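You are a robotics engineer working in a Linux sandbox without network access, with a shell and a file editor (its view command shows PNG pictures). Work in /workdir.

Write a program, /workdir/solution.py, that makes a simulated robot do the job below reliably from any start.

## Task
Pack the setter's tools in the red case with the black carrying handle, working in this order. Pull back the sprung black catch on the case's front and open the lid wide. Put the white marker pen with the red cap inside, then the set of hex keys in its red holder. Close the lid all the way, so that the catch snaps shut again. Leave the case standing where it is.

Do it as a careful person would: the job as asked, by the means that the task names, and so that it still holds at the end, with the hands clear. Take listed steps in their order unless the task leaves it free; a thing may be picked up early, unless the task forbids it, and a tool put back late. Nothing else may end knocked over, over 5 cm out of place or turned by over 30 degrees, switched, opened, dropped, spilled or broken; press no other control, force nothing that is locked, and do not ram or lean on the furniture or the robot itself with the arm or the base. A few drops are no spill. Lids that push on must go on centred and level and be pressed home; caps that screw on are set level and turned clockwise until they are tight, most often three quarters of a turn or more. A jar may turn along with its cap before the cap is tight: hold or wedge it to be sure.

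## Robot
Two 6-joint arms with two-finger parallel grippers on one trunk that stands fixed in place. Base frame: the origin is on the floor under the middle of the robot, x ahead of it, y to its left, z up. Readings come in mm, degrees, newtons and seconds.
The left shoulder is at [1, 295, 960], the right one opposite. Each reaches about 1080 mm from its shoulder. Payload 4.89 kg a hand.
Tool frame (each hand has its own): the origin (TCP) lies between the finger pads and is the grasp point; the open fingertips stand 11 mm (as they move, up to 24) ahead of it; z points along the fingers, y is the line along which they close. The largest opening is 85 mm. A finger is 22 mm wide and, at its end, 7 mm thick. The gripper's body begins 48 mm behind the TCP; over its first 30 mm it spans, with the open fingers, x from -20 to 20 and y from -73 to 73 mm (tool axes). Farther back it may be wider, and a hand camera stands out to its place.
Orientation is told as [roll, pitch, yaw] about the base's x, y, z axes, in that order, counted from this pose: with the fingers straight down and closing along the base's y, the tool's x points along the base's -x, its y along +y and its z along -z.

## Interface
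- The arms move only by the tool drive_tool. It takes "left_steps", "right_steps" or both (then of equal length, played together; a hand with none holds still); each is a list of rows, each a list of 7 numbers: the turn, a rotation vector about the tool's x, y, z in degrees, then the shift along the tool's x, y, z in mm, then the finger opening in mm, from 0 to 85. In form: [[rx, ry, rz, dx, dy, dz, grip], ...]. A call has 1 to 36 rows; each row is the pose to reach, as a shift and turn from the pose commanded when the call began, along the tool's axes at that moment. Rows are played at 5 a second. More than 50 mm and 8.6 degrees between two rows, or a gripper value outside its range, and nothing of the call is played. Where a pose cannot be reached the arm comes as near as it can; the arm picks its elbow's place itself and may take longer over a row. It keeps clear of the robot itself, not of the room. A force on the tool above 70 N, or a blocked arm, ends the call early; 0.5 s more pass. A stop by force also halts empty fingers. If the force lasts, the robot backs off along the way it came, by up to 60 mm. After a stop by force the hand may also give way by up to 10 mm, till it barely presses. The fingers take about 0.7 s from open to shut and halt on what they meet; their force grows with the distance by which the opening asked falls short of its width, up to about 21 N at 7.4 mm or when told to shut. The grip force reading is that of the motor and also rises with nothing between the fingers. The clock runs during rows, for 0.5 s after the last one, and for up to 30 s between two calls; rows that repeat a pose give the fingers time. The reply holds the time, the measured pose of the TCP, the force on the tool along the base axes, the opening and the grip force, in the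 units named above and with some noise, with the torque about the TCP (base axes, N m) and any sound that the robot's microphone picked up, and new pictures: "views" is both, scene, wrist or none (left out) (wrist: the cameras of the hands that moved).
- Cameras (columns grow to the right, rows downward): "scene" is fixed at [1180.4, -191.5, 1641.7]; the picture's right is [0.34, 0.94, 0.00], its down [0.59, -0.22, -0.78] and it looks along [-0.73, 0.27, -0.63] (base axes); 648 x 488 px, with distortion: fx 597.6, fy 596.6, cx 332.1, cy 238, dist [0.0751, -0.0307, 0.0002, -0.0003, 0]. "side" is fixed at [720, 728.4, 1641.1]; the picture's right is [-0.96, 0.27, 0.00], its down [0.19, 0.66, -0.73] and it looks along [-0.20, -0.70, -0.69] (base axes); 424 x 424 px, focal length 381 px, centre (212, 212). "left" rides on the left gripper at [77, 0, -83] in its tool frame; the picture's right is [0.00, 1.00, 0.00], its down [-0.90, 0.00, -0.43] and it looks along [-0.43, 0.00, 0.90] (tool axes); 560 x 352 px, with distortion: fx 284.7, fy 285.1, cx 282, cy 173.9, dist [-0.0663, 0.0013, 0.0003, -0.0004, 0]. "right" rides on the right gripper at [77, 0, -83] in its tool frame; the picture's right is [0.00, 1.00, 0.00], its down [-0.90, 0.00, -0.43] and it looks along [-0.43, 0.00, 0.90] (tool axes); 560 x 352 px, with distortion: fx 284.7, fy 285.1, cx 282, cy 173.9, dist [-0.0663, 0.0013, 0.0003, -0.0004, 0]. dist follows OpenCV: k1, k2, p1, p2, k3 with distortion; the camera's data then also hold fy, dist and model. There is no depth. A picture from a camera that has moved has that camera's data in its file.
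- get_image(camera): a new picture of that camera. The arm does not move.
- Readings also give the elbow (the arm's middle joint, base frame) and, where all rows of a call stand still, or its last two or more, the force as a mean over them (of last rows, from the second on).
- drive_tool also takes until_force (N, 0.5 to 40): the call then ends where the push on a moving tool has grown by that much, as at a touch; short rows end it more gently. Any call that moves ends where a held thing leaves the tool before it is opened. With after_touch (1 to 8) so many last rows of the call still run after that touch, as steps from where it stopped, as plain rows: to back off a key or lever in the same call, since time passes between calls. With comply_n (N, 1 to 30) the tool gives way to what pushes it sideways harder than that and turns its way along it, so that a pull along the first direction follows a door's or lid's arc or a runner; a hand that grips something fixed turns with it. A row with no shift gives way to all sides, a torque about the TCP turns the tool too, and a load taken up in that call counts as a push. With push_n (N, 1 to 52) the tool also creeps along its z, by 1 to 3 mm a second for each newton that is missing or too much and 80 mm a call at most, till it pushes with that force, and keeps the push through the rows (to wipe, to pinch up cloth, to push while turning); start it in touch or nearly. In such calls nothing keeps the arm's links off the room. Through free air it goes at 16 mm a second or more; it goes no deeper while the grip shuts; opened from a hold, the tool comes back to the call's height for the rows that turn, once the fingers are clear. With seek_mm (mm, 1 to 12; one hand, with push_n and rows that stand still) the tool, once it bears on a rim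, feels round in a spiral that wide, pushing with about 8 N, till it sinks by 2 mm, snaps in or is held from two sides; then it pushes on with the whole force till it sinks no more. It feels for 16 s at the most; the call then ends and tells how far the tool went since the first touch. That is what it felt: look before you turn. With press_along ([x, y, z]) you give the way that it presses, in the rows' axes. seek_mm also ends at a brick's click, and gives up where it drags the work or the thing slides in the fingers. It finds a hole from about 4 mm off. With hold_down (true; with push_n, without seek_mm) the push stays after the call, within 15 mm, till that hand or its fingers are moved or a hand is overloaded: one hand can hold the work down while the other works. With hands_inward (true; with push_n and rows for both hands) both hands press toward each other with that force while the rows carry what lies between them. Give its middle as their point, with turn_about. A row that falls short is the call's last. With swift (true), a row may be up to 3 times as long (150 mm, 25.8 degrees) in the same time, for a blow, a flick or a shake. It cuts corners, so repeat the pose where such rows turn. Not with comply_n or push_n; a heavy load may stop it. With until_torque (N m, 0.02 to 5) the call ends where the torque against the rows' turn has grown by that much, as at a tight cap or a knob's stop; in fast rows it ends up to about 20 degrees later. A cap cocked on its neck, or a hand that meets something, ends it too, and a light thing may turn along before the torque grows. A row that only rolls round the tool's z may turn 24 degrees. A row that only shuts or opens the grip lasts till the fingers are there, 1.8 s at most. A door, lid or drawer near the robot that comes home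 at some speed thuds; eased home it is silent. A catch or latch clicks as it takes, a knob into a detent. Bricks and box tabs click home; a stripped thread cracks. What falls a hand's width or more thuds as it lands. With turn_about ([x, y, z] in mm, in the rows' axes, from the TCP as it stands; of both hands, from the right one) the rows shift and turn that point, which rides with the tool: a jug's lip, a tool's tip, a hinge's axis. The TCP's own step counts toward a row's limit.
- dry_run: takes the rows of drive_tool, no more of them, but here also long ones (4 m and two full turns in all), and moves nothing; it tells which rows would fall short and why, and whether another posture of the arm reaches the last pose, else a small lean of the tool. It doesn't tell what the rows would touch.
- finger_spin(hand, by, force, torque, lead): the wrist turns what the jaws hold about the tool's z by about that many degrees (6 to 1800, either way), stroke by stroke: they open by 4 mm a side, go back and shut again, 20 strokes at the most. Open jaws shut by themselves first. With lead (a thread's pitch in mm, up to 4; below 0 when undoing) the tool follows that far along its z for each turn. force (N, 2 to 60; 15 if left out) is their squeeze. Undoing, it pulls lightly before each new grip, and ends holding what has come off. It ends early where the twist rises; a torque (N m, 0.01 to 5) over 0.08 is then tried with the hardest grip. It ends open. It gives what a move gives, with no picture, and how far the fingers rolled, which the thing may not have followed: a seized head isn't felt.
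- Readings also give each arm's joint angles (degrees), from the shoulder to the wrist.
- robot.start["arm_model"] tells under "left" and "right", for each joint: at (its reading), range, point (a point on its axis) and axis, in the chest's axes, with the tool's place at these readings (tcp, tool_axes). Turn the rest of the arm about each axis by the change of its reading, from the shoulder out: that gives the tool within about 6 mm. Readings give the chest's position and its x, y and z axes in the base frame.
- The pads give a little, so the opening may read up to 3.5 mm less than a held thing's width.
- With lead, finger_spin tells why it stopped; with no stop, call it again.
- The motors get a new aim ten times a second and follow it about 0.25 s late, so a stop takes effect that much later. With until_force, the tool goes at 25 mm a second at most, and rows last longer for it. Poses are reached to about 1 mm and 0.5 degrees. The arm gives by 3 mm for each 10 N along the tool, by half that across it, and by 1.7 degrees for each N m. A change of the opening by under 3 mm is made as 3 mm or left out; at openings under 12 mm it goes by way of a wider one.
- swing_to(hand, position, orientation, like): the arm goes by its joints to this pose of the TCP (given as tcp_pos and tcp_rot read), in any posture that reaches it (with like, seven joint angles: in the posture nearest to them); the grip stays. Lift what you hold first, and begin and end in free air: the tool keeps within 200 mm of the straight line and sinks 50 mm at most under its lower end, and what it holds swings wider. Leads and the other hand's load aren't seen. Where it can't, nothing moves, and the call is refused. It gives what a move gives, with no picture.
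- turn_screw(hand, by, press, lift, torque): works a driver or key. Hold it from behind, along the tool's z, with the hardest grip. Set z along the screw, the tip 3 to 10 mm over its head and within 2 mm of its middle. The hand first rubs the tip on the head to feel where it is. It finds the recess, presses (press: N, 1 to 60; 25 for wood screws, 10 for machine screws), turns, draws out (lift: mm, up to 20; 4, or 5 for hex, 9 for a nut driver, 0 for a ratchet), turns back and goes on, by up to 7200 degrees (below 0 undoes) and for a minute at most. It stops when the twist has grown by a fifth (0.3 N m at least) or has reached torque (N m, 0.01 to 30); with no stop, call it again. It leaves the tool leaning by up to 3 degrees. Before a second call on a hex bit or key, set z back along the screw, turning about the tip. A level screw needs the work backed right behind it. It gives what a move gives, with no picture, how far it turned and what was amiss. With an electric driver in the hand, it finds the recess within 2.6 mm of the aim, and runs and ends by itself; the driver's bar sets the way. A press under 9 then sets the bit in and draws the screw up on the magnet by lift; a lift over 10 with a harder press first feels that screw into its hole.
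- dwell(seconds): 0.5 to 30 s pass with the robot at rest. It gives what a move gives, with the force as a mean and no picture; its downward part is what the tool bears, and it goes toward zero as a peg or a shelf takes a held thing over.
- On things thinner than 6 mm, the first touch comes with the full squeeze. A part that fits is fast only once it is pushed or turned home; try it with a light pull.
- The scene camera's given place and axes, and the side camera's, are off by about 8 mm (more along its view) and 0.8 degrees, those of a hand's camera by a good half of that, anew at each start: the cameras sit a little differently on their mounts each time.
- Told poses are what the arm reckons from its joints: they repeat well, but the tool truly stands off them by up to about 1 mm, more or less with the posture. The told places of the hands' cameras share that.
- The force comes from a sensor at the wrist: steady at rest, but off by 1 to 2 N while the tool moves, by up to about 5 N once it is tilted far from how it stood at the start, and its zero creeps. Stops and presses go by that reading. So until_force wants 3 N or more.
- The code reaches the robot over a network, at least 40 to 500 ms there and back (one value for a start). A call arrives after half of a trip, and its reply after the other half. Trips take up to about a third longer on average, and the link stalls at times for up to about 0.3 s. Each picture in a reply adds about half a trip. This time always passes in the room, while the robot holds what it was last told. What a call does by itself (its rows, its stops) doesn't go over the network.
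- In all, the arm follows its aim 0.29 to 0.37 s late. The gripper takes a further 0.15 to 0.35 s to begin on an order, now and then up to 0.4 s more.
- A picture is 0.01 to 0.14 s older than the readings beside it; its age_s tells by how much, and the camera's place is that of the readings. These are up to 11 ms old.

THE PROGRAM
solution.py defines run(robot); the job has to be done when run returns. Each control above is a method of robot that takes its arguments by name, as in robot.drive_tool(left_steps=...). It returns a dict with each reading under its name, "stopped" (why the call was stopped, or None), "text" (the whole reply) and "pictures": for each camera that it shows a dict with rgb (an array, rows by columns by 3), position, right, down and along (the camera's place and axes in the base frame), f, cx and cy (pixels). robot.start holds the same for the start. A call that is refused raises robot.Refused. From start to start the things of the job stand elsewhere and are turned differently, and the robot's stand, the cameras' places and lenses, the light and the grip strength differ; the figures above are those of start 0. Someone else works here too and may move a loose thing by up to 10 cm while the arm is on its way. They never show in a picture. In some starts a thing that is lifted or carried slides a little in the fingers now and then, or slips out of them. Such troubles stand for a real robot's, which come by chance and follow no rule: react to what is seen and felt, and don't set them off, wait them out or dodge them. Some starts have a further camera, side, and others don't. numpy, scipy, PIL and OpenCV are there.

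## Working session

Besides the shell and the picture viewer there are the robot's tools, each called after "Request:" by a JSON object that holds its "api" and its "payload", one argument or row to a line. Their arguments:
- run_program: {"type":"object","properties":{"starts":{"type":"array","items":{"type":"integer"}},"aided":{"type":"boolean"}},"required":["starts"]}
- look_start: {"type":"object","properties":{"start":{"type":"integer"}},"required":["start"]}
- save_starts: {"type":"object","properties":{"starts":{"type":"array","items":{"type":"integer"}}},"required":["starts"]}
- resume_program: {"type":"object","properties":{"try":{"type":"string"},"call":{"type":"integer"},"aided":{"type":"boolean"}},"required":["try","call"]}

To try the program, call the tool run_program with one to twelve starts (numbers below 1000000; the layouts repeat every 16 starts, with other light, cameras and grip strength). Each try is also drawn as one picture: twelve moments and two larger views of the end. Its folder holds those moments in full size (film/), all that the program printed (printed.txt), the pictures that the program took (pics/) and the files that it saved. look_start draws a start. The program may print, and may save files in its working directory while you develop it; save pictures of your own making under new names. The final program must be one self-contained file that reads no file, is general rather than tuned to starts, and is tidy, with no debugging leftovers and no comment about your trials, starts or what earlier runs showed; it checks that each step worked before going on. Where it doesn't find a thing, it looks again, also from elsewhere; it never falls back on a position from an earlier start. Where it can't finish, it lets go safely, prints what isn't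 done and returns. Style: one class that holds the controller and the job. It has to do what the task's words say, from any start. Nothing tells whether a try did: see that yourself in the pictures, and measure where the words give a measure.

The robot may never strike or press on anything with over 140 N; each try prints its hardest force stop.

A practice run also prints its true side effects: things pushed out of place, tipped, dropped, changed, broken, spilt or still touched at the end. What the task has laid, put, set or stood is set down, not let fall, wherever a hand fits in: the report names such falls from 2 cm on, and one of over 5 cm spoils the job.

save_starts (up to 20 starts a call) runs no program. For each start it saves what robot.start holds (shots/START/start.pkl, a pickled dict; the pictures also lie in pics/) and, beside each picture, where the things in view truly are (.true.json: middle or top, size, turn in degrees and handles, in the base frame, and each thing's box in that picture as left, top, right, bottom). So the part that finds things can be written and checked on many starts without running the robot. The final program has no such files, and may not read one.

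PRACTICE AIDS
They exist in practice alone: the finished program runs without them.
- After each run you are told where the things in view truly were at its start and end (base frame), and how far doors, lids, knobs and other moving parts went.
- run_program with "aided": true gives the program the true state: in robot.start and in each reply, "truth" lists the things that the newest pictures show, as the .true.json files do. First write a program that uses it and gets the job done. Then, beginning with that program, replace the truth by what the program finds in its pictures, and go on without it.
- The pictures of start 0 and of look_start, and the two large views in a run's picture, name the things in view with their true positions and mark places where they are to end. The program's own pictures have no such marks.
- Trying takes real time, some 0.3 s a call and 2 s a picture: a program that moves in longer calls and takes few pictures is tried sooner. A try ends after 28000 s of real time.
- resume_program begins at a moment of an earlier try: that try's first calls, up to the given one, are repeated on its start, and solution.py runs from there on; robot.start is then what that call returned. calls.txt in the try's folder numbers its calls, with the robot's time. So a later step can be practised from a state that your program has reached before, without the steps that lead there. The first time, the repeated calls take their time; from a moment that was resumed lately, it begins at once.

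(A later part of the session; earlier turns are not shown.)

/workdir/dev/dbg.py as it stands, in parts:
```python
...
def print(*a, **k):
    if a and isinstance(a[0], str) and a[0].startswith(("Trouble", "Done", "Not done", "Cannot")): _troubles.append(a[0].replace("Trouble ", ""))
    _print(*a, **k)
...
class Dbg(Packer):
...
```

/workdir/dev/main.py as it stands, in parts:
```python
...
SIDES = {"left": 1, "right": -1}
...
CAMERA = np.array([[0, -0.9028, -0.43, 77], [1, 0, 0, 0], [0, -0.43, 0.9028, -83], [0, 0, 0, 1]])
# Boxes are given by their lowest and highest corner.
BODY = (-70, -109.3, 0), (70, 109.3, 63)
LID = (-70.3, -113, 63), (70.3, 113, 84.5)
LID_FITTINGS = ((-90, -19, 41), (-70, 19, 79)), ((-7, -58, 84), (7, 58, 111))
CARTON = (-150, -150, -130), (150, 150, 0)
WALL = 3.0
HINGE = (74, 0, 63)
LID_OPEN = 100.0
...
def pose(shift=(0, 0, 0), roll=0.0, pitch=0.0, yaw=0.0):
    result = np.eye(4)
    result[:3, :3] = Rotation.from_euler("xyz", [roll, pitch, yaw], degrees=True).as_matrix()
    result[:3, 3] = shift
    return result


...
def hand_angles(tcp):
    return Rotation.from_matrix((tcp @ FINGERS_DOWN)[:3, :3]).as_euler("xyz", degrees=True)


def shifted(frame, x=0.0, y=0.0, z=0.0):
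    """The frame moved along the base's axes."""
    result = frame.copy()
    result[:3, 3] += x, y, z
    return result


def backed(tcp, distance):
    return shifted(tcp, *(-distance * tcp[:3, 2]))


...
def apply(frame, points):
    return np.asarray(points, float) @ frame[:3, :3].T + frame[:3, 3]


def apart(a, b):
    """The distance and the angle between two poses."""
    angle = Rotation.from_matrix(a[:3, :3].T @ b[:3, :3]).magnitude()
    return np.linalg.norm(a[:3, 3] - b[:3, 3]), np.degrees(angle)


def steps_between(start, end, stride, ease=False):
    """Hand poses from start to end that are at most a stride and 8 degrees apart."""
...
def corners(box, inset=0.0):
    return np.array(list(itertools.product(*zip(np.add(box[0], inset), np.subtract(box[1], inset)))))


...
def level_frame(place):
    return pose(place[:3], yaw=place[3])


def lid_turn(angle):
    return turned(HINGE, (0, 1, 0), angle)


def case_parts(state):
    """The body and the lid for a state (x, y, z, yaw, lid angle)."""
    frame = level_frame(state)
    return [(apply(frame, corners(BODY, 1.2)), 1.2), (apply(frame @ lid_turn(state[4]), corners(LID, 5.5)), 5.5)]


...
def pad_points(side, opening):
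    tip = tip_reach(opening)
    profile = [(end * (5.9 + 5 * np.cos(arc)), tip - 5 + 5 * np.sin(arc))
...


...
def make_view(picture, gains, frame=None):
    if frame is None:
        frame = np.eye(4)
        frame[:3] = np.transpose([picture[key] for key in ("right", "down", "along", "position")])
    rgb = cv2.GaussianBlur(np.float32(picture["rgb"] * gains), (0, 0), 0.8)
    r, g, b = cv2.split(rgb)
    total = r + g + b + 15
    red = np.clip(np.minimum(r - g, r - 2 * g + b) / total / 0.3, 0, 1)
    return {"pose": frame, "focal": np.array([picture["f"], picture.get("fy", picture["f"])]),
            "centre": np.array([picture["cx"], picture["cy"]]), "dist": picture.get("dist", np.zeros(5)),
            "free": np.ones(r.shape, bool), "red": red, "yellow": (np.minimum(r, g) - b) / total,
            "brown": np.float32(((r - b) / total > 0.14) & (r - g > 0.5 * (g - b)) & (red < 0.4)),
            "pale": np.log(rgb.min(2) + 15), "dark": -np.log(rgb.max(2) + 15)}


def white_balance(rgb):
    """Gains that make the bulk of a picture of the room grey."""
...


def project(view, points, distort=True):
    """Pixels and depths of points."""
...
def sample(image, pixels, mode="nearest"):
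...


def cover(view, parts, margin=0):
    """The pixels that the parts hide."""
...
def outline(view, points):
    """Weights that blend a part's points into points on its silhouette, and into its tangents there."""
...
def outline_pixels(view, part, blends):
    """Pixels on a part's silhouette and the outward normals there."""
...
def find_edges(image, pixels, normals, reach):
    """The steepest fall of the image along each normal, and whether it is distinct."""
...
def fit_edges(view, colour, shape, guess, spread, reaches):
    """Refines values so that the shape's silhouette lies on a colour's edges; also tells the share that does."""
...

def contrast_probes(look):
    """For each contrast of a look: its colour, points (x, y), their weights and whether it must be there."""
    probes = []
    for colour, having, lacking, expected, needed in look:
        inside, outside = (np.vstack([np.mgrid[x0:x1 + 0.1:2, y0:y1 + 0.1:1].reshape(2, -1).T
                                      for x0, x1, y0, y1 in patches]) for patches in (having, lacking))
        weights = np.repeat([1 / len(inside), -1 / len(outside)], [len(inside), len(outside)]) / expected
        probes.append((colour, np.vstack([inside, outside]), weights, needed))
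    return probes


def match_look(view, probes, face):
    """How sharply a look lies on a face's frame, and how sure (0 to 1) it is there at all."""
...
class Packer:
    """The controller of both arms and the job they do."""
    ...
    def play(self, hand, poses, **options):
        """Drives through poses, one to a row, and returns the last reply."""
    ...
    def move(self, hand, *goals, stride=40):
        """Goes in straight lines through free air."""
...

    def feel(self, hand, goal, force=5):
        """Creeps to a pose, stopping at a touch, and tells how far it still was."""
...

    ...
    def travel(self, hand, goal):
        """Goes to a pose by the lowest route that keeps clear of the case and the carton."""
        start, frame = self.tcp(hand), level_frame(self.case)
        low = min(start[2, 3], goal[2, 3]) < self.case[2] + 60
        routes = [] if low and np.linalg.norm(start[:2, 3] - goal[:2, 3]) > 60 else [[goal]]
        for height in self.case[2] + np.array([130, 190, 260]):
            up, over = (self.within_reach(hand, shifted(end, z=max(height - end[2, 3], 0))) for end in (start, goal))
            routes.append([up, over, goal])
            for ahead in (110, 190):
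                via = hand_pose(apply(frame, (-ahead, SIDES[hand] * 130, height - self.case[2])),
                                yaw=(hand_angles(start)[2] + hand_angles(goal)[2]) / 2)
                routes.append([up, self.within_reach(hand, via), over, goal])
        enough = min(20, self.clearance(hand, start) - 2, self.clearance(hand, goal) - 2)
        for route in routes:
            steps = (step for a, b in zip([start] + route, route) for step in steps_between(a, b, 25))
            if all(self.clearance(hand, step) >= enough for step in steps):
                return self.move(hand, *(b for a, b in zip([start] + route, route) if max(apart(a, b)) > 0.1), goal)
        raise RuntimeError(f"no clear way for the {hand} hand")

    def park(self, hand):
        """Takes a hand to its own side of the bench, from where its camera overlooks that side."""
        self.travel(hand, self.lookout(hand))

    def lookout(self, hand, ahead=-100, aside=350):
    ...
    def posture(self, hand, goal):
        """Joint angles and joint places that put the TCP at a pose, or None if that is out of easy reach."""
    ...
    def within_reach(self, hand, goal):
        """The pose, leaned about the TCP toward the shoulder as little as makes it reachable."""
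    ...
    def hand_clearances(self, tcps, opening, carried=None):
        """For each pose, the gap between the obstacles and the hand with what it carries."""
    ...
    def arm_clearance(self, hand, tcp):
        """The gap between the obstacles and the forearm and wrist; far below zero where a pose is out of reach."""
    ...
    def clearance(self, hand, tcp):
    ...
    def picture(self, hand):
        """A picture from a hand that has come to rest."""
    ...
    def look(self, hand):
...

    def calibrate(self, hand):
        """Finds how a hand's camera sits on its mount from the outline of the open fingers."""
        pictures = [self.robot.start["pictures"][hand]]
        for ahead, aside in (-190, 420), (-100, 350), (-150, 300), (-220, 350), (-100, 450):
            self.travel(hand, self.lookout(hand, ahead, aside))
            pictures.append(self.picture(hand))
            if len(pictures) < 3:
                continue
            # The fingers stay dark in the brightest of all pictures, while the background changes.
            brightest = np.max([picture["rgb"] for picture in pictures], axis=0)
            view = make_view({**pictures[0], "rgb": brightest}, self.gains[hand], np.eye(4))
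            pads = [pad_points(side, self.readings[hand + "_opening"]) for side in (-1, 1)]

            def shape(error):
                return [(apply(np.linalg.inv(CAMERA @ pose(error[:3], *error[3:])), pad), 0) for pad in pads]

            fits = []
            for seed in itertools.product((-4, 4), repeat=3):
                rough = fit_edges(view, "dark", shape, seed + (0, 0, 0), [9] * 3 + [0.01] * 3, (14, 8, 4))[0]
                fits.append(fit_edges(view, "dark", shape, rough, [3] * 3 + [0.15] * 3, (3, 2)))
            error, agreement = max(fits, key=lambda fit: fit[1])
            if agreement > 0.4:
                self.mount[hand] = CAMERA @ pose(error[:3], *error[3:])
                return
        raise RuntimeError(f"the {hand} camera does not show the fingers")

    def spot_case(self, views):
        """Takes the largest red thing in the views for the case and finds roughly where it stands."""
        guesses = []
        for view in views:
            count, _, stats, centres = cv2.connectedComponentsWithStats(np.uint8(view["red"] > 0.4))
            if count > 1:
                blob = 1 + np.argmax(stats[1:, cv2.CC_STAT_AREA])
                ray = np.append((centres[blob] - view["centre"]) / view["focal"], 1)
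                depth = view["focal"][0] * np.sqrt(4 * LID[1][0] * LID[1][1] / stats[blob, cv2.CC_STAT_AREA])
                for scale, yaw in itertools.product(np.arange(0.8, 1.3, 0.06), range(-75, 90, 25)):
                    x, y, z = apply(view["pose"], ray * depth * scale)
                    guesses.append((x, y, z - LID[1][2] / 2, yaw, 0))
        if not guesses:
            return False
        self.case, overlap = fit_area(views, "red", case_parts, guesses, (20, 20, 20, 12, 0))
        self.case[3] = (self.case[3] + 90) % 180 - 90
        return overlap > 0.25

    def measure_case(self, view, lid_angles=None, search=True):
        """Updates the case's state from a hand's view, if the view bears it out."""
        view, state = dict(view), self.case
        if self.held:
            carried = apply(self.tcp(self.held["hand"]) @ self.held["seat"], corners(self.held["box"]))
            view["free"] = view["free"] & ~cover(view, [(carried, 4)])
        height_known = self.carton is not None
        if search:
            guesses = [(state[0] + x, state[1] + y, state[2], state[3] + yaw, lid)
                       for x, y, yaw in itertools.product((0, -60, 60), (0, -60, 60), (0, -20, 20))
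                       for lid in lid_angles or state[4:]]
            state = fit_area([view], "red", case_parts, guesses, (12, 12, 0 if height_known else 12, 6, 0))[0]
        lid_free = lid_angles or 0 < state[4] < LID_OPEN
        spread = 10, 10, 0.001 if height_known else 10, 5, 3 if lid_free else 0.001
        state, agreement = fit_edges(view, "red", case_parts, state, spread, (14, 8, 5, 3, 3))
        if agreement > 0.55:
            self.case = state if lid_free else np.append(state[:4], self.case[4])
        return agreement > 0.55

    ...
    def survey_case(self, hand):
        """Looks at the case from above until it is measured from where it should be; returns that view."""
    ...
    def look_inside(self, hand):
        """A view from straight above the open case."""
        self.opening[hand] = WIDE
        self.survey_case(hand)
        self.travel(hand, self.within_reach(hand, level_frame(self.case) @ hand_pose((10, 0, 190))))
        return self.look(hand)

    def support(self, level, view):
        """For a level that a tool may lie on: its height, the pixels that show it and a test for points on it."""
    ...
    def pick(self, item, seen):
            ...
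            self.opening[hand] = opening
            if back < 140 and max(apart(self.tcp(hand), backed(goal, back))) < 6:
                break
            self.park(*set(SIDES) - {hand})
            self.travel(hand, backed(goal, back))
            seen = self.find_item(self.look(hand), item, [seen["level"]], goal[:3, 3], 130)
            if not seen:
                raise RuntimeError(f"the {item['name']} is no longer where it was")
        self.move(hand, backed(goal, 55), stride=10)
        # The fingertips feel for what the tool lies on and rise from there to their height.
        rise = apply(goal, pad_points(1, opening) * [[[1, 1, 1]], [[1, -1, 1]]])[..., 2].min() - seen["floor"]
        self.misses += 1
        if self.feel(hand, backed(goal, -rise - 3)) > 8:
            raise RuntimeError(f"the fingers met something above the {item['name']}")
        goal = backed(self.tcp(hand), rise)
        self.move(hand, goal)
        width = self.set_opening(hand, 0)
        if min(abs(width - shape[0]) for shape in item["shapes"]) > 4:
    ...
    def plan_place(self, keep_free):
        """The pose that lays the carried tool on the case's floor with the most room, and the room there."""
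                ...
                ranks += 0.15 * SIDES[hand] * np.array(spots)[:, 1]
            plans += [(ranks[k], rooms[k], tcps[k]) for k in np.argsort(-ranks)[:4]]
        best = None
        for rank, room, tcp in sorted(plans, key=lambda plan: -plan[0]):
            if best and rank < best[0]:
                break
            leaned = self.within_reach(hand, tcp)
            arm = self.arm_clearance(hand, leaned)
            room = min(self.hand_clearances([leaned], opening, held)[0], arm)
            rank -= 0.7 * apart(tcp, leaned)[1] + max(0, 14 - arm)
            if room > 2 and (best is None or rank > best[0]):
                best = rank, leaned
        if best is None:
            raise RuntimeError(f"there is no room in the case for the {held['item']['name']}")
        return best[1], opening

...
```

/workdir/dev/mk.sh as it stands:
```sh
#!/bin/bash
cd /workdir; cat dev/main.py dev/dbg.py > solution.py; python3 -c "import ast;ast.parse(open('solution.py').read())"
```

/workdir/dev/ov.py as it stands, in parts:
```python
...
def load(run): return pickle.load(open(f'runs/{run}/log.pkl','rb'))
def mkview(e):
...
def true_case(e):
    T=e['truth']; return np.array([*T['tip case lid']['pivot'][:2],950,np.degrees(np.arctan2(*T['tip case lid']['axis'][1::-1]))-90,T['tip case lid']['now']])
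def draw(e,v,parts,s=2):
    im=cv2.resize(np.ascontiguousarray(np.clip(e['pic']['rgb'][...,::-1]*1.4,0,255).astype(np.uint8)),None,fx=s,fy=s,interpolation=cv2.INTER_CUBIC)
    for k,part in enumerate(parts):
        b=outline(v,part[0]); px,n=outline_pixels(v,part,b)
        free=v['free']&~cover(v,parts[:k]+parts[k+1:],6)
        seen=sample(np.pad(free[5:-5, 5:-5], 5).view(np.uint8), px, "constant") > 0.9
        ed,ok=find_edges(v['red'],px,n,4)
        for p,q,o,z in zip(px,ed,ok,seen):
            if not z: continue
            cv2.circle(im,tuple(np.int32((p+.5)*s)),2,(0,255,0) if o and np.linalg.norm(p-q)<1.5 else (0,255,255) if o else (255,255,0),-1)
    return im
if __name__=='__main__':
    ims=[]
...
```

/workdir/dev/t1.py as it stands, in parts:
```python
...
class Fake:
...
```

View /workdir/view/m1.png

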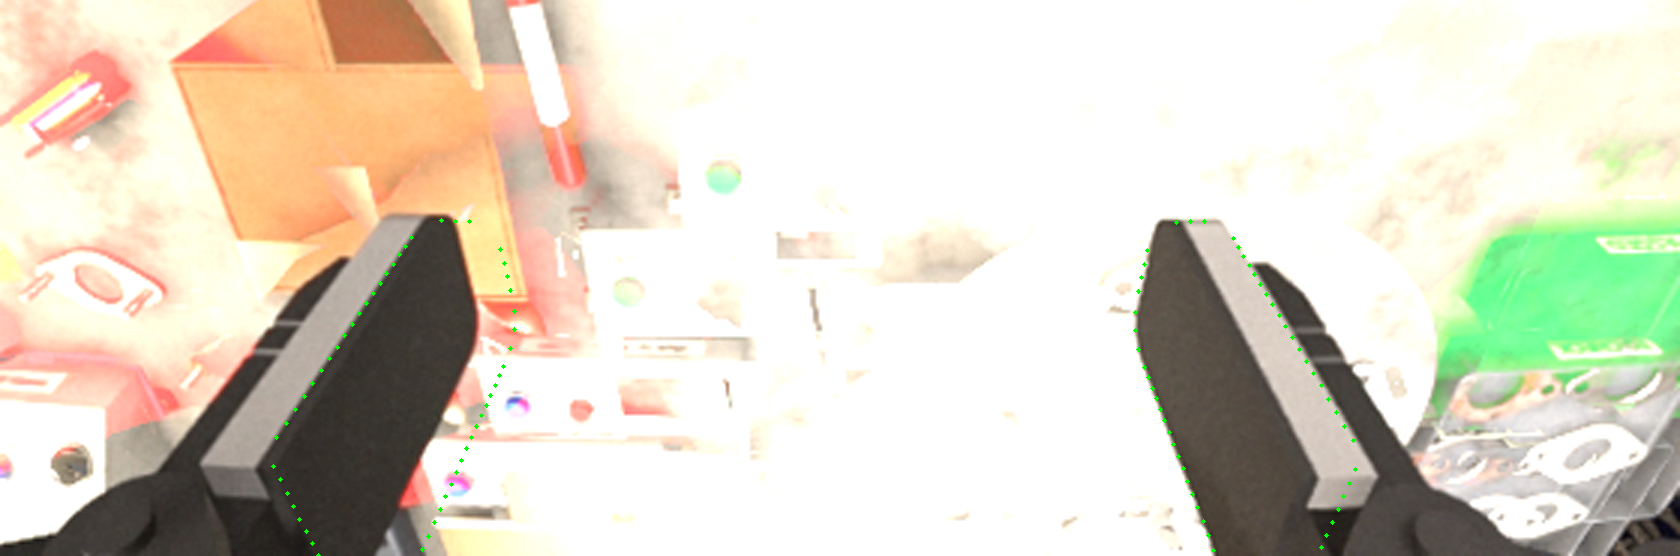

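View /workdir/view/m.png

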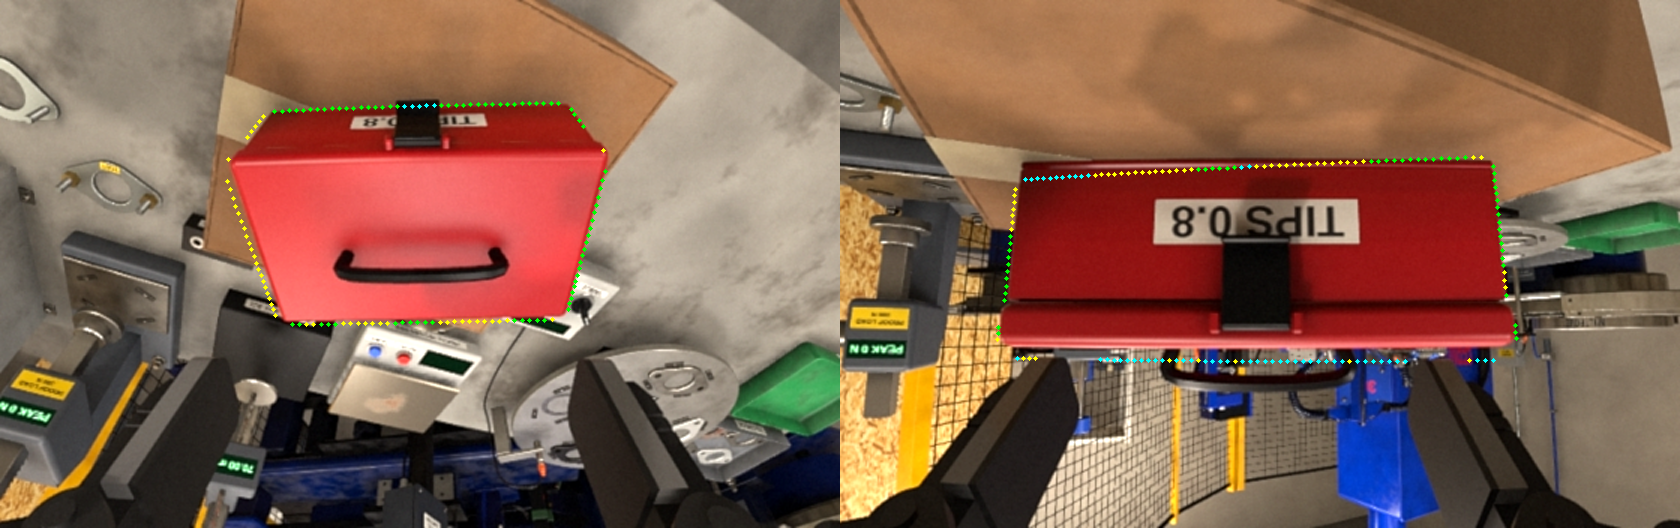

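```bash
cd /workdir; python3 - <<'EOF'
s=open('dev/main.py').read()
def block(start,end,new):
    global s
    i=s.index(start); j=s.index(end,i); s=s[:i]+new+s[j:]
block('    def calibrate(self','    def spot_case','''    def calibrate(self, hand):
        """Finds how a hand's camera sits on its mount from the outline of the open fingers."""
        pictures = [self.robot.start["pictures"][hand]]
        for ahead, aside in (-190, 420), (-100, 350), (-150, 300), (-220, 350), (-100, 450):
            self.travel(hand, self.lookout(hand, ahead, aside))
            pictures.append(self.picture(hand))
            if len(pictures) < 3:
                continue
            # The fingers stay dark in the brightest of all pictures, while the background changes.
            brightest = np.max([picture["rgb"] for picture in pictures], axis=0)
            view = make_view({**pictures[0], "rgb": brightest}, self.gains[hand], CAMERA)
            shift, agreement = fit_fingers(view, self.readings[hand + "_opening"])
            if agreement > 0.7:
                self.mount[hand] = shifted(CAMERA, *shift)
                return
        raise RuntimeError(f"the {hand} camera does not show the fingers")

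''')
s=s.replace('''def contrast_probes(look):''','''def fit_fingers(view, opening):
    """The camera's shift that lays the pads' tips and inner edges on dark edges, and the lesser pad's agreement."""
    pads = []
    for side in (-1, 1):
        pad = pad_points(side, opening)
        blends = outline(view, pad)
        pixels, normals = outline_pixels(view, (pad, 0), blends)
        inner = (normals @ (-side, -0.7) > 0.3) & (pixels[:, 1] < len(view["dark"]) - 30)
        pads.append((blends[inner, 0] @ pad, normals[inner]))

    def falls(shifts, gap):
        for points, normals in pads:
            pixels = project(view, points - np.asarray(shifts)[..., None, :])[0]
            yield sample(view["dark"], pixels - gap * normals) - sample(view["dark"], pixels + gap * normals)

    shifts = np.mgrid[-15:15.1:1.2, -15:15.1:1.2, -18:18.1:2].reshape(3, -1).T
    shift = shifts[np.argmax(sum(np.tanh(2 * fall).mean(-1) for fall in falls(shifts, 3)))]
    for _ in range(4):
        slopes, misses = [], []
        for points, normals in pads:
            pixels = project(view, points - shift)[0]
            edges, distinct = find_edges(view["dark"], pixels, normals, 4)
            misses.append(np.where(distinct, ((edges - pixels) * normals).sum(1), 99))
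            slopes.append(((project(view, points - shift - np.eye(3)[:, None])[0] - pixels) * normals).sum(-1).T)
        trust = 1 / (1 + np.concatenate(misses) ** 2)
        shift = shift + np.linalg.lstsq(np.vstack(slopes) * trust[:, None], np.concatenate(misses) * trust)[0]
    return shift, min(np.mean(np.abs(miss) < 1.5) for miss in misses)


def contrast_probes(look):''')
open('dev/main.py','w').write(s)
EOF
python3 -c "import numpy; print(numpy.__version__)"
cat > dev/t3.py <<'EOF'
import sys,pickle,glob,time; sys.path.insert(0,'dev')
from ov import *
from PIL import Image
for run in sys.argv[1:]:
  run=run.split('/')[-1]
  st=pickle.load(open(f"shots/{int(run.split('start')[1])}/start.pkl",'rb'))
  for hand in SIDES:
    fs=sorted(glob.glob(f'runs/{run}/pics/*_{hand}.png'))
    pics=[st['pictures'][hand]['rgb']]+[np.array(Image.open(f).convert('RGB')) for f in fs if not f.split('/')[-1].startswith('000')][:2]
    br=np.max(pics,0); view=make_view({**st['pictures'][hand],'rgb':br},white_balance(pics[0]),CAMERA)
    t=time.time(); sh,ag=fit_fingers(view,85.3); print(run,hand,CAMERA[:3,:3].T@sh,round(ag,2),round(time.time()-t,2))
EOF
python3 dev/t3.py runs/008_start0 runs/011_* runs/007_*
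```

```text
2.3.5
008_start0 left [-4.6 -2.4 -2.3] 1.0 0.1
008_start0 right [-0.5 -1.3 -7.1] 1.0 0.08
011_start1 left [ 0.4 -1.5  1.8] 1.0 0.12
011_start1 right [-0.8 -4.   3.3] 0.96 0.11
011_start12 left [ 5.4 -2.3 12. ] 1.0 0.12
011_start12 right [-0.1  3.1  8.5] 0.96 0.12
011_start3 left [-1.1 -4.6  1.4] 0.95 0.12
011_start3 right [ 1.  -0.9  0.2] 1.0 0.12
011_start7 left [-2.1 -0.2 -2.4] 1.0 0.12
011_start7 right [ 0.2  0.9 -3.6] 1.0 0.11
007_start0 left [-4.6 -2.4 -2.3] 1.0 0.12
007_start0 right [-0.5 -1.3 -7.1] 1.0 0.08
007_start13 left [ 0.4 -5.5 -0.9] 1.0 0.08
007_start13 right [ -6.   -4.6 -10.1] 1.0 0.08
007_start14 left [-2.   3.4  5.1] 1.0 0.07
007_start14 right [1.3 0.5 6.7] 1.0 0.13
007_start5 left [ 3.1 -0.2 -2.4] 1.0 0.11
007_start5 right [-1.2  5.1 -3. ] 1.0 0.08
007_start7 left [-2.1 -0.2 -2.3] 1.0 0.08
007_start7 right [ 0.2  0.9 -3.7] 0.96 0.08
007_start8 left [ 2.5  0.3 -2.9] 1.0 0.11
007_start8 right [-1.4 -0.7  5.1] 1.0 0.11
```

```bash
cd /workdir; cat > dev/b2.py <<'EOF'
import sys,pickle,glob,time,os; sys.path.insert(0,'dev')
from ov import *
import main
from PIL import Image
from scipy.optimize import least_squares
def mount(run,hand):
    st=pickle.load(open(f"shots/{int(run.split('start')[1])%16}/start.pkl",'rb'))
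    fs=sorted(glob.glob(f'runs/{run}/pics/*_{hand}.png'))
    pics=[np.array(Image.open(f).convert('RGB')) for f in fs[:3]]
    view=make_view({**st['pictures'][hand],'rgb':np.max(pics,0)},white_balance(pics[0]),CAMERA)
    return shifted(CAMERA,*fit_fingers(view,85.3)[0])
def tcase(e):
    l=e['truth']['tip case lid']; yaw=np.degrees(np.arctan2(l['axis'][1],l['axis'][0]))-90
    p=np.array(l['pivot'][:2])-74*np.array([np.cos(np.radians(yaw)),np.sin(np.radians(yaw))])
    return np.array([*p,950,yaw,l['now']])
def entries():
    E=[]
    for run,idx in (('008_start0',[2,4,5,6,14,15,23,34,39,40,41,42,44,45]),('011_start1',[2,3,5,6,7,12,13,21,22,23,24,25]),('011_start7',[2,3,5,6,7,15,16,18,19,24,37,38,39,40]),('011_start3',[2,3,5,6,7,16,17,18,23,24,25,26,27,28]),('011_start12',[2,3,4,5])):
        L=load(run); M={h:mount(run,h) for h in SIDES}
        for i in idx:
            e=dict(L[i]); e['mount']=M[e['hand']]; e['key']=(run,e['hand']); e['name']=f'{run}:{i}'; E.append(e)
    return E
def maps(e,v):
    rgb=cv2.GaussianBlur(np.float32(e['pic']['rgb']*e['gains']),(0,0),0.8); r,g,b=cv2.split(rgb)
    lin=np.maximum(np.minimum(r-g,r-2*g+b),0); tot=r+g+b+15
    v['lin']=lin/np.maximum(cv2.dilate(lin,np.ones((7,7))),20)*(cv2.dilate(v['red'],np.ones((7,7))))
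    v['lin2']=lin/cv2.GaussianBlur(tot,(0,0),4)/0.45
    v['unclip']=lin/tot/0.45
if __name__=='__main__':
  E=entries(); keys=sorted({e['key'] for e in E})
  for e in E: e['v']=mkview(e); maps(e,e['v']); e['t']=tcase(e)
  S0=np.array([-70,70,109.3,0,63,1.2,-70.3,70.3,113,63,84.5,5.5])
  def parts(S,st):
    f=level_frame(st)
    return [(apply(f,corners(((S[0],-S[2],S[3]),(S[1],S[2],S[4])),S[5])),S[5]),(apply(f@lid_turn(st[4]),corners(((S[6],-S[8],S[9]),(S[7],S[8],S[10])),S[11])),S[11])]
  for colour in sys.argv[1:]:
    x=np.concatenate([S0,np.zeros(6*len(keys)),np.zeros(3*len(E))]); n0=12; n1=12+6*len(keys)
    def setup(x,k,e):
        c=x[n0+6*keys.index(e['key']):][:6]; v={**e['v'],'pose':e['tcp']@e['mount']@pose(c[:3],*c[3:])}
        d=x[n1+3*k:][:3]; return v,parts(x[:12],e['t']+[d[0],d[1],0,d[2],0])
    for reach in (6,4,3):
        Ms=[]
        for k,e in enumerate(E):
            v,P=setup(x,k,e); m=[]
            for i,part in enumerate(P):
                b=outline(v,part[0]); px,n=outline_pixels(v,part,b); free=v['free']&~cover(v,P[:i]+P[i+1:],6)
                seen=sample(np.pad(free[5:-5,5:-5],5).view(np.uint8),px,'constant')>.9
                ed,ok=find_edges(v[colour],px,n,reach); kp=seen&ok; m.append((b[kp],ed[kp],n[kp]))
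            Ms.append(m)
        def one(x,k):
            v,P=setup(x,k,E[k]); return np.concatenate([((outline_pixels(v,p,b)[0]-ed)*n).sum(1) for p,(b,ed,n) in zip(P,Ms[k])])
        pri=np.concatenate([np.full(12,1/5.),np.tile([1/.7,1/.7,1/.7,1/.3,1/.3,1/.3],len(keys))*2,np.tile([1/.7,1/.7,1/.3],len(E))*2]); x0=np.concatenate([S0,np.zeros(len(x)-12)])
        for it in range(3):
            H=np.diag(pri**2); g=pri**2*(x-x0); allr=[]
            for k,e in enumerate(E):
                r=one(x,k); ids=list(range(12))+list(range(n0+6*keys.index(e['key']),n0+6*keys.index(e['key'])+6))+list(range(n1+3*k,n1+3*k+3))
                J=np.array([(one(x+0.01*np.eye(len(x))[i],k)-r)/.01 for i in ids]).T; w=1/(1+(r/1.)**2)*0.3
                H[np.ix_(ids,ids)]+=J.T@(J*w[:,None]); g[ids]+=J.T@(w*r); allr.append(r)
            x=x-np.linalg.solve(H,g)
    r=np.concatenate(allr); print(colour,len(r),'med',np.median(abs(r)).round(2),'<1.5',np.mean(abs(r)<1.5).round(3),x[:12]); print(' worst',sorted([(round(float(np.mean(abs(r)<1.5)),2),e['name']) for r,e in zip(allr,E)])[:8])
EOF
time python3 dev/b2.py red unclip lin lin2
```

```text
red 8554 med 0.44 <1.5 0.829 [-70.2  72.1 110.1  -0.1  64.8   2.6 -73.3  71.5 112.3  65.5  84.4   5. ]
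 worst [(0.58, '011_start7:40'), (0.6, '011_start3:27'), (0.61, '008_start0:44'), (0.64, '011_start12:3'), (0.68, '011_start3:25'), (0.69, '011_start7:19'), (0.7, '008_start0:42'), (0.71, '011_start7:3')]
unclip 9487 med 0.39 <1.5 0.88 [-70.1  72.9 108.2   0.7  63.1   1.1 -72.8  68.9 111.3  67.5  84.    2.8]
 worst [(0.57, '011_start7:24'), (0.67, '011_start12:3'), (0.73, '011_start7:3'), (0.77, '011_start12:5'), (0.78, '011_start1:3'), (0.78, '011_start7:5'), (0.79, '011_start1:12'), (0.8, '011_start7:40')]
lin 8766 med 0.32 <1.5 0.933 [-69.5  69.7 109.3   1.   65.5   0.  -72.9  71.2 111.8  65.5  84.9   4.7]
 worst [(0.68, '011_start1:25'), (0.75, '008_start0:42'), (0.77, '008_start0:34'), (0.77, '011_start7:40'), (0.78, '008_start0:44'), (0.82, '011_start3:18'), (0.82, '011_start3:27'), (0.83, '011_start7:19')]
lin2 8337 med 0.4 <1.5 0.927 [-69.2  69.8 108.9   1.4  65.5   0.2 -73.3  71.  111.1  65.1  85.3   4.4]
 worst [(0.72, '011_start7:40'), (0.73, '011_start1:25'), (0.77, '008_start0:44'), (0.8, '011_start3:2'), (0.8, '011_start3:27'), (0.82, '011_start3:18'), (0.83, '011_start3:25'), (0.84, '008_start0:34')]
real	0m20.904s
user	0m20.113s
sys	0m0.847s
```

```bash
cd /workdir; python3 - <<'EOF'
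s=open('dev/main.py').read()
def rep(a,b,n=1):
    global s
    assert s.count(a)==n,(s.count(a),a)
    s=s.replace(a,b)
rep('BODY = (-70, -109.3, 0), (70, 109.3, 63)','BODY = (-69.6, -109.3, 0.5), (69.6, 109.3, 65.5)')
rep('LID = (-70.3, -113, 63), (70.3, 113, 84.5)','LID = (-72.8, -111.8, 65.5), (71.3, 111.8, 85)')
rep('[(apply(frame, corners(BODY, 1.2)), 1.2), (apply(frame @ lid_turn(state[4]), corners(LID, 5.5)), 5.5)]','[(apply(frame, corners(BODY)), 0.0), (apply(frame @ lid_turn(state[4]), corners(LID, 4.7)), 4.7)]')
rep('''    red = np.clip(np.minimum(r - g, r - 2 * g + b) / total / 0.3, 0, 1)
''','''    redness = np.maximum(np.minimum(r - g, r - 2 * g + b), 0)
    red, near = np.minimum(redness / total / 0.3, 1), np.ones((7, 7))
''')
rep('''            "brown": np.float32''','''            "red edge": redness / np.maximum(cv2.dilate(redness, near), 20) * cv2.dilate(red, near),
            "brown": np.float32''')
rep('fit_edges(view, "red", case_parts','fit_edges(view, "red edge", case_parts')
rep('''                self.survey_case(hand)
            if self.case[4] != LID_OPEN:
                raise RuntimeError("the lid is not open")
            if max(''','''                self.survey_case(hand)
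                self.travel(hand, above)
            if self.case[4] != LID_OPEN:
                raise RuntimeError("the lid is not open")
            if max(''')
open('dev/main.py','w').write(s)
EOF
cat > dev/t4.py <<'EOF'
import sys,pickle,glob,time; sys.path.insert(0,'dev')
from ov import *
from t1 import Fake
def packer(run,i):
    e=load(run)[i]; st=pickle.load(open(f"shots/{int(run.split('start')[1])%16}/start.pkl",'rb')); p=Packer(Fake(st))
    p.case=e['case'].copy(); p.carton=e['carton']; p.packed=e['packed']; p.held=e['held']; p.mount[e['hand']]=e['mount']; p.gains[e['hand']]=e['gains']
    p.readings[e['hand']+'_tcp_pos']=e['tcp'][:3,3]; p.readings[e['hand']+'_tcp_rot']=hand_angles(e['tcp']); p.readings[e['hand']+'_opening']=e['op']
    if p.held: p.held['probes']=contrast_probes(p.held['item']['looks'][0])
    return p,e
if __name__=='__main__':
    p,e=packer('011_start3',11); h='left'
    t=time.time(); goal,op=p.plan_place(True); print(time.time()-t); above=p.within_reach(h,shifted(goal,z=85)); start=backed(e['tcp'],140)
    for hh in (130,190):
      route=[start,shifted(start,z=951+hh-start[2,3]),shifted(above,z=951+hh-above[2,3]),above]
      for a,b in zip(route,route[1:]):
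        print([(int(p.hand_clearances([s],16,p.held)[0]),int(p.arm_clearance(h,s))) for s in steps_between(a,b,25)])
    print(p.posture(h,above)[0], p.robot.start['arm_model'][h]['range'])
EOF
python3 dev/t4.py; sed -n 32,45p runs/011_start3/printed.txt
```

```text
0.28302693367004395
[(139, 316), (150, 332), (164, 348), (179, 366)]
[(167, 357), (157, 347), (148, 338), (141, 329), (132, 321), (122, 313), (113, 306), (105, 299), (97, 292), (86, 282), (72, 273), (59, 265), (48, 254), (41, 243), (39, 232), (39, 221), (40, 211), (32, 201), (24, 193), (21, 184)]
[(18, 174)]
[(138, 314), (148, 329), (160, 345), (174, 361), (190, 378), (207, 395), (225, 412)]
[(209, 404), (195, 394), (183, 383), (172, 373), (163, 363), (154, 353), (147, 343), (141, 334), (135, 325), (126, 316), (116, 308), (108, 298), (88, 287), (71, 277), (62, 267), (57, 258), (53, 248), (46, 240), (42, 233), (41, 226)]
[(39, 212), (28, 198), (22, 186), (18, 174)]
[ 29.   39.    0.   48.7  87.7  90.  -43.2] [[-170.0, 170.0], [-95.0, 112.0], [0.0, 0.0], [2.0, 164.0], [-66.0, 273.0], [-170.0, 170.0], [-175.0, 175.0]]
[130s c60] grasp ('left', array([650.9, 301. , 847.7]), array([ 0. , -0. , 86.2]), 38.5)
[136s c62] feel left 0.8 None [0.4, 1.5, 2.6]
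[139s c64] open left 0 -> 16.3 33.7
[140s c65] seat L15 [ 2.4  0.  14.8] -> [ 2.4  0.  14.3] tilt 0.2 True true [ 3.1 -2.2 15.9]
[140s c65] place [ 5.6 34.1 27.9] [  0.  -0. -50.] room 14.0
[151s c68] seat L16 [ 2.4  0.  14.3] -> [ 2.4  0.  13.9] tilt -0.8 True true [ 2.1 -1.5 16.2]
[151s c68] case L16 True [644.9 -94.6 951.2 -22.9 100. ] 0.66 lid true 100.0
[156s c69] feel left 7.4 touch [0.4, 1.1, 2.6]
[157s c70] open left 25.3 -> 25.3 0.1
[164s c73] case L17 True [645.1 -95.9 951.2 -21.8 103. ] 0.77 lid true 100.0
[168s c75] find L18 marker pen ('case', array([662.6, -64.9, 963.2]), -71.0, 1.0, 9.78) true ([661.0, -65.0, 963.0], -72.0)
[174s c78] find L19 hex key set ('bench', array([ 475.7, -265.4,  835.2]), -6.2, 1.0, 8.26) true ([475.0, -264.0, 834.0], -6.0)
[174s c78] grasp ('right', array([ 472.7, -265.1,  849.6]), array([ -0. , -12. ,  -6.2]), 58.0)
[183s c81] find L20 hex key set ('bench', array([ 472.7, -264.6,  835.2]), -6.2, 1.0, 9.07) true ([475.0, -264.0, 834.0], -6.0)
```

```bash
cd /workdir; cat > dev/e7.py <<'EOF'

def run(robot):
    p = Dbg(robot); h = "left"; p.opening[h] = 38.5
    for k in range(12):
        r = p.play(h, [backed(p.aim[h], -4.5)] * 3, views="both" if k in (7, 9) else "wrist"); t = p.T["marker pen"]
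        print(k, r["left_tcp_pos"], r["left_wrist_force"], r["left_wrist_torque"], t["centre"], t["yaw"])
        if np.linalg.norm(r["left_wrist_force"]) > 12: break
EOF
cat dev/main.py dev/dbg.py dev/e7.py > solution.py; sed -n 38,44p runs/011_start7/calls.txt
```

```text
38 84.8 s drive_tool
39 86.8 s drive_tool
40 88.0 s drive_tool
41 90.4 s drive_tool
42 93.2 s drive_tool
43 95.0 s drive_tool
44 97.6 s drive_tool
```

Request:
{"api": "resume_program", "payload": {
  "try": "011_start7",
  "call": 41,
  "aided": true
}}

```text
start 7: the program ran to its end; ended at 108 s after 12 calls; force stops 0; side effects: paint marker is still touched; picture: runs/012_start7/film.png
truly, at the start (base frame, mm): tip case lid middle [535.0, 67.0, 1026.0], turned to -0.0 degrees (shut 0.0, open 100.0); marker pen middle [544.0, 235.0, 829.0], turned 30.0 degrees; welding tip case middle [537.0, 67.0, 983.0], turned -95.0 degrees; hex key set middle [524.0, -325.0, 834.0], turned 12.0 degrees; tip case catch middle [457.0, 74.0, 1003.0], turned to -0.0 degrees (shut 0.0, open 40.0)
truly, at the end (base frame, mm): tip case lid middle [634.0, 60.0, 1084.0], turned to 100.0 degrees (shut 0.0, open 100.0); marker pen middle [571.0, 290.0, 828.0], turned 39.0 degrees; welding tip case middle [536.0, 68.0, 983.0], turned -95.0 degrees; hex key set middle [524.0, -325.0, 834.0], turned 12.0 degrees; round table index button middle [731.0, 241.0, 865.0], slid to -0.0 (shut 0.0, open 4.0); round table power switch middle [731.0, 302.0, 872.0], turned to 0.0 degrees (shut 0.0, open 90.0); taped carton middle [600.0, 0.0, 885.0], turned -90.0 degrees; stud middle [788.0, 120.0, 831.0], turned 175.0 degrees; stud middle [799.0, 111.0, 841.0], turned 88.0 degrees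; steel cup middle [810.0, 120.0, 845.0], turned -90.0 degrees; tip case catch middle [626.0, 61.0, 1165.0], turned to -0.0 degrees (shut 0.0, open 40.0); stud middle [855.0, 34.0, 827.0], turned 120.0 degrees; stud middle [841.0, -28.0, 827.0], turned -25.0 degrees; stud middle [890.0, -18.0, 827.0], turned -170.0 degrees
truly, parts that move: tip case lid turns from 0 (shut) to 100 (open) degrees: -0 at the start, -0 to 100 on the way, 100 at the end; tip case catch turns from 0 (shut) to 40 (open) degrees: -0 at the start, -0 to 0.3 on the way, -0 at the end; round table power switch turns from 0 (shut) to 90 (open) degrees: 0 at the start, 0 to 0 on the way, 0 at the end; round table index button slides from 0 (shut) to 4 (open) mm: -0 at the start, -0 to -0 on the way, -0 at the end; gauge plunger slides from 0 (shut) to 70 (open) mm: 0 at the start, 0 to 0 on the way, 0 at the end; scale power button slides from 0 (shut) to 4 (open) mm: -0 at the start, -0 to -0 on the way, -0 at the end; scale tare button slides from 0 (shut) to 4 (open) mm: -0 at the start, -0 to -0 on the way, -0 at the end
0 [534.7, 256.1, 901.4] [0.0, -0.5, 1.2] [0.09, 0.03, 0.02] [567.0, 295.0, 829.0] 39.0
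1 [534.9, 254.6, 896.6] [-0.3, -0.5, 1.4] [0.1, 0.0, 0.03] [567.0, 295.0, 829.0] 39.0
2 [535.8, 254.0, 892.7] [-0.2, -0.1, 0.8] [0.05, -0.01, 0.02] [567.0, 295.0, 829.0] 39.0
3 [536.0, 252.5, 888.7] [0.1, -0.3, 1.0] [0.07, 0.04, -0.01] [567.0, 295.0, 829.0] 39.0
4 [536.7, 251.7, 883.4] [-0.3, -0.7, 0.9] [0.11, -0.01, 0.0] [567.0, 295.0, 829.0] 39.0
5 [537.4, 250.7, 879.6] [-0.3, -0.3, 0.9] [0.07, -0.03, 0.0] [567.0, 295.0, 829.0] 39.0
6 [537.9, 249.3, 875.6] [-0.1, -0.3, 1.5] [0.08, 0.03, 0.01] [567.0, 295.0, 829.0] 39.0
7 [539.0, 248.6, 870.5] [-0.5, -0.8, 1.1] [0.15, -0.05, 0.04] [567.0, 295.0, 829.0] 39.0
8 [539.0, 247.2, 866.5] [-0.4, -0.2, 1.0] [0.07, -0.05, 0.02] [567.0, 295.0, 829.0] 39.0
9 [540.4, 246.3, 863.6] [0.3, -1.2, 3.6] [0.13, 0.06, 0.02] [568.0, 294.0, 829.0] 39.0
10 [541.4, 245.6, 860.0] [1.5, 0.2, 5.5] [0.16, -0.01, 0.03] [569.0, 292.0, 828.0] 39.0
11 [542.5, 244.2, 855.6] [1.2, -0.7, 4.5] [0.14, 0.01, 0.01] [571.0, 290.0, 828.0] 39.0
```

```bash
cd /workdir; python3 - <<'EOF'
s=open('dev/main.py').read()
def rep(a,b,n=1):
    global s
    assert s.count(a)==n,(s.count(a),a)
    s=s.replace(a,b)
def block(start,end,new):
    global s
    i=s.index(start); j=s.index(end,i); s=s[:i]+new+s[j:]
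rep('WALL = 3.0','WALL = 3.5')
block('        enough = min(20','    def park','''        ends = min(self.clearance(hand, start), self.clearance(hand, goal)) - 2
        rooms = []
        for route in routes:
            rooms.append(min(self.clearance(hand, step)
                             for a, b in zip([start] + route, route) for step in steps_between(a, b, 25)))
            if rooms[-1] >= min(20, ends):
                break
        if max(rooms) < min(6, ends):
            raise RuntimeError(f"no clear way for the {hand} hand")
        route = routes[np.argmax(rooms)]
        self.move(hand, *(b for a, b in zip([start] + route, route[:-1]) if max(apart(a, b)) > 0.1), goal)

''')
rep('''        self.move(hand, backed(goal, 55), stride=10)
''','''        self.feel(hand, backed(goal, 30))
        face = seen["frame"] @ pose((0, 0, seen["box"][1][2] - 4))
        if match_look(self.look(hand), seen["probes"], face)[1] < 0.3:
            raise RuntimeError(f"the {item['name']} has been moved")
''')
rep('''            room = min(self.hand_clearances([leaned], opening, held)[0], arm)
            rank -= 0.7 * apart(tcp, leaned)[1] + max(0, 14 - arm)
''','''            way_down = self.hand_clearances([shifted(leaned, z=z) for z in range(0, 130, 15)], opening, held)
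            rank -= 0.7 * apart(tcp, leaned)[1] + max(0, min(room, 14) - min(arm, *way_down))
            room = min(arm, *way_down)
''')
open('dev/main.py','w').write(s)
EOF
dev/mk.sh
```

```text
(no output)
```

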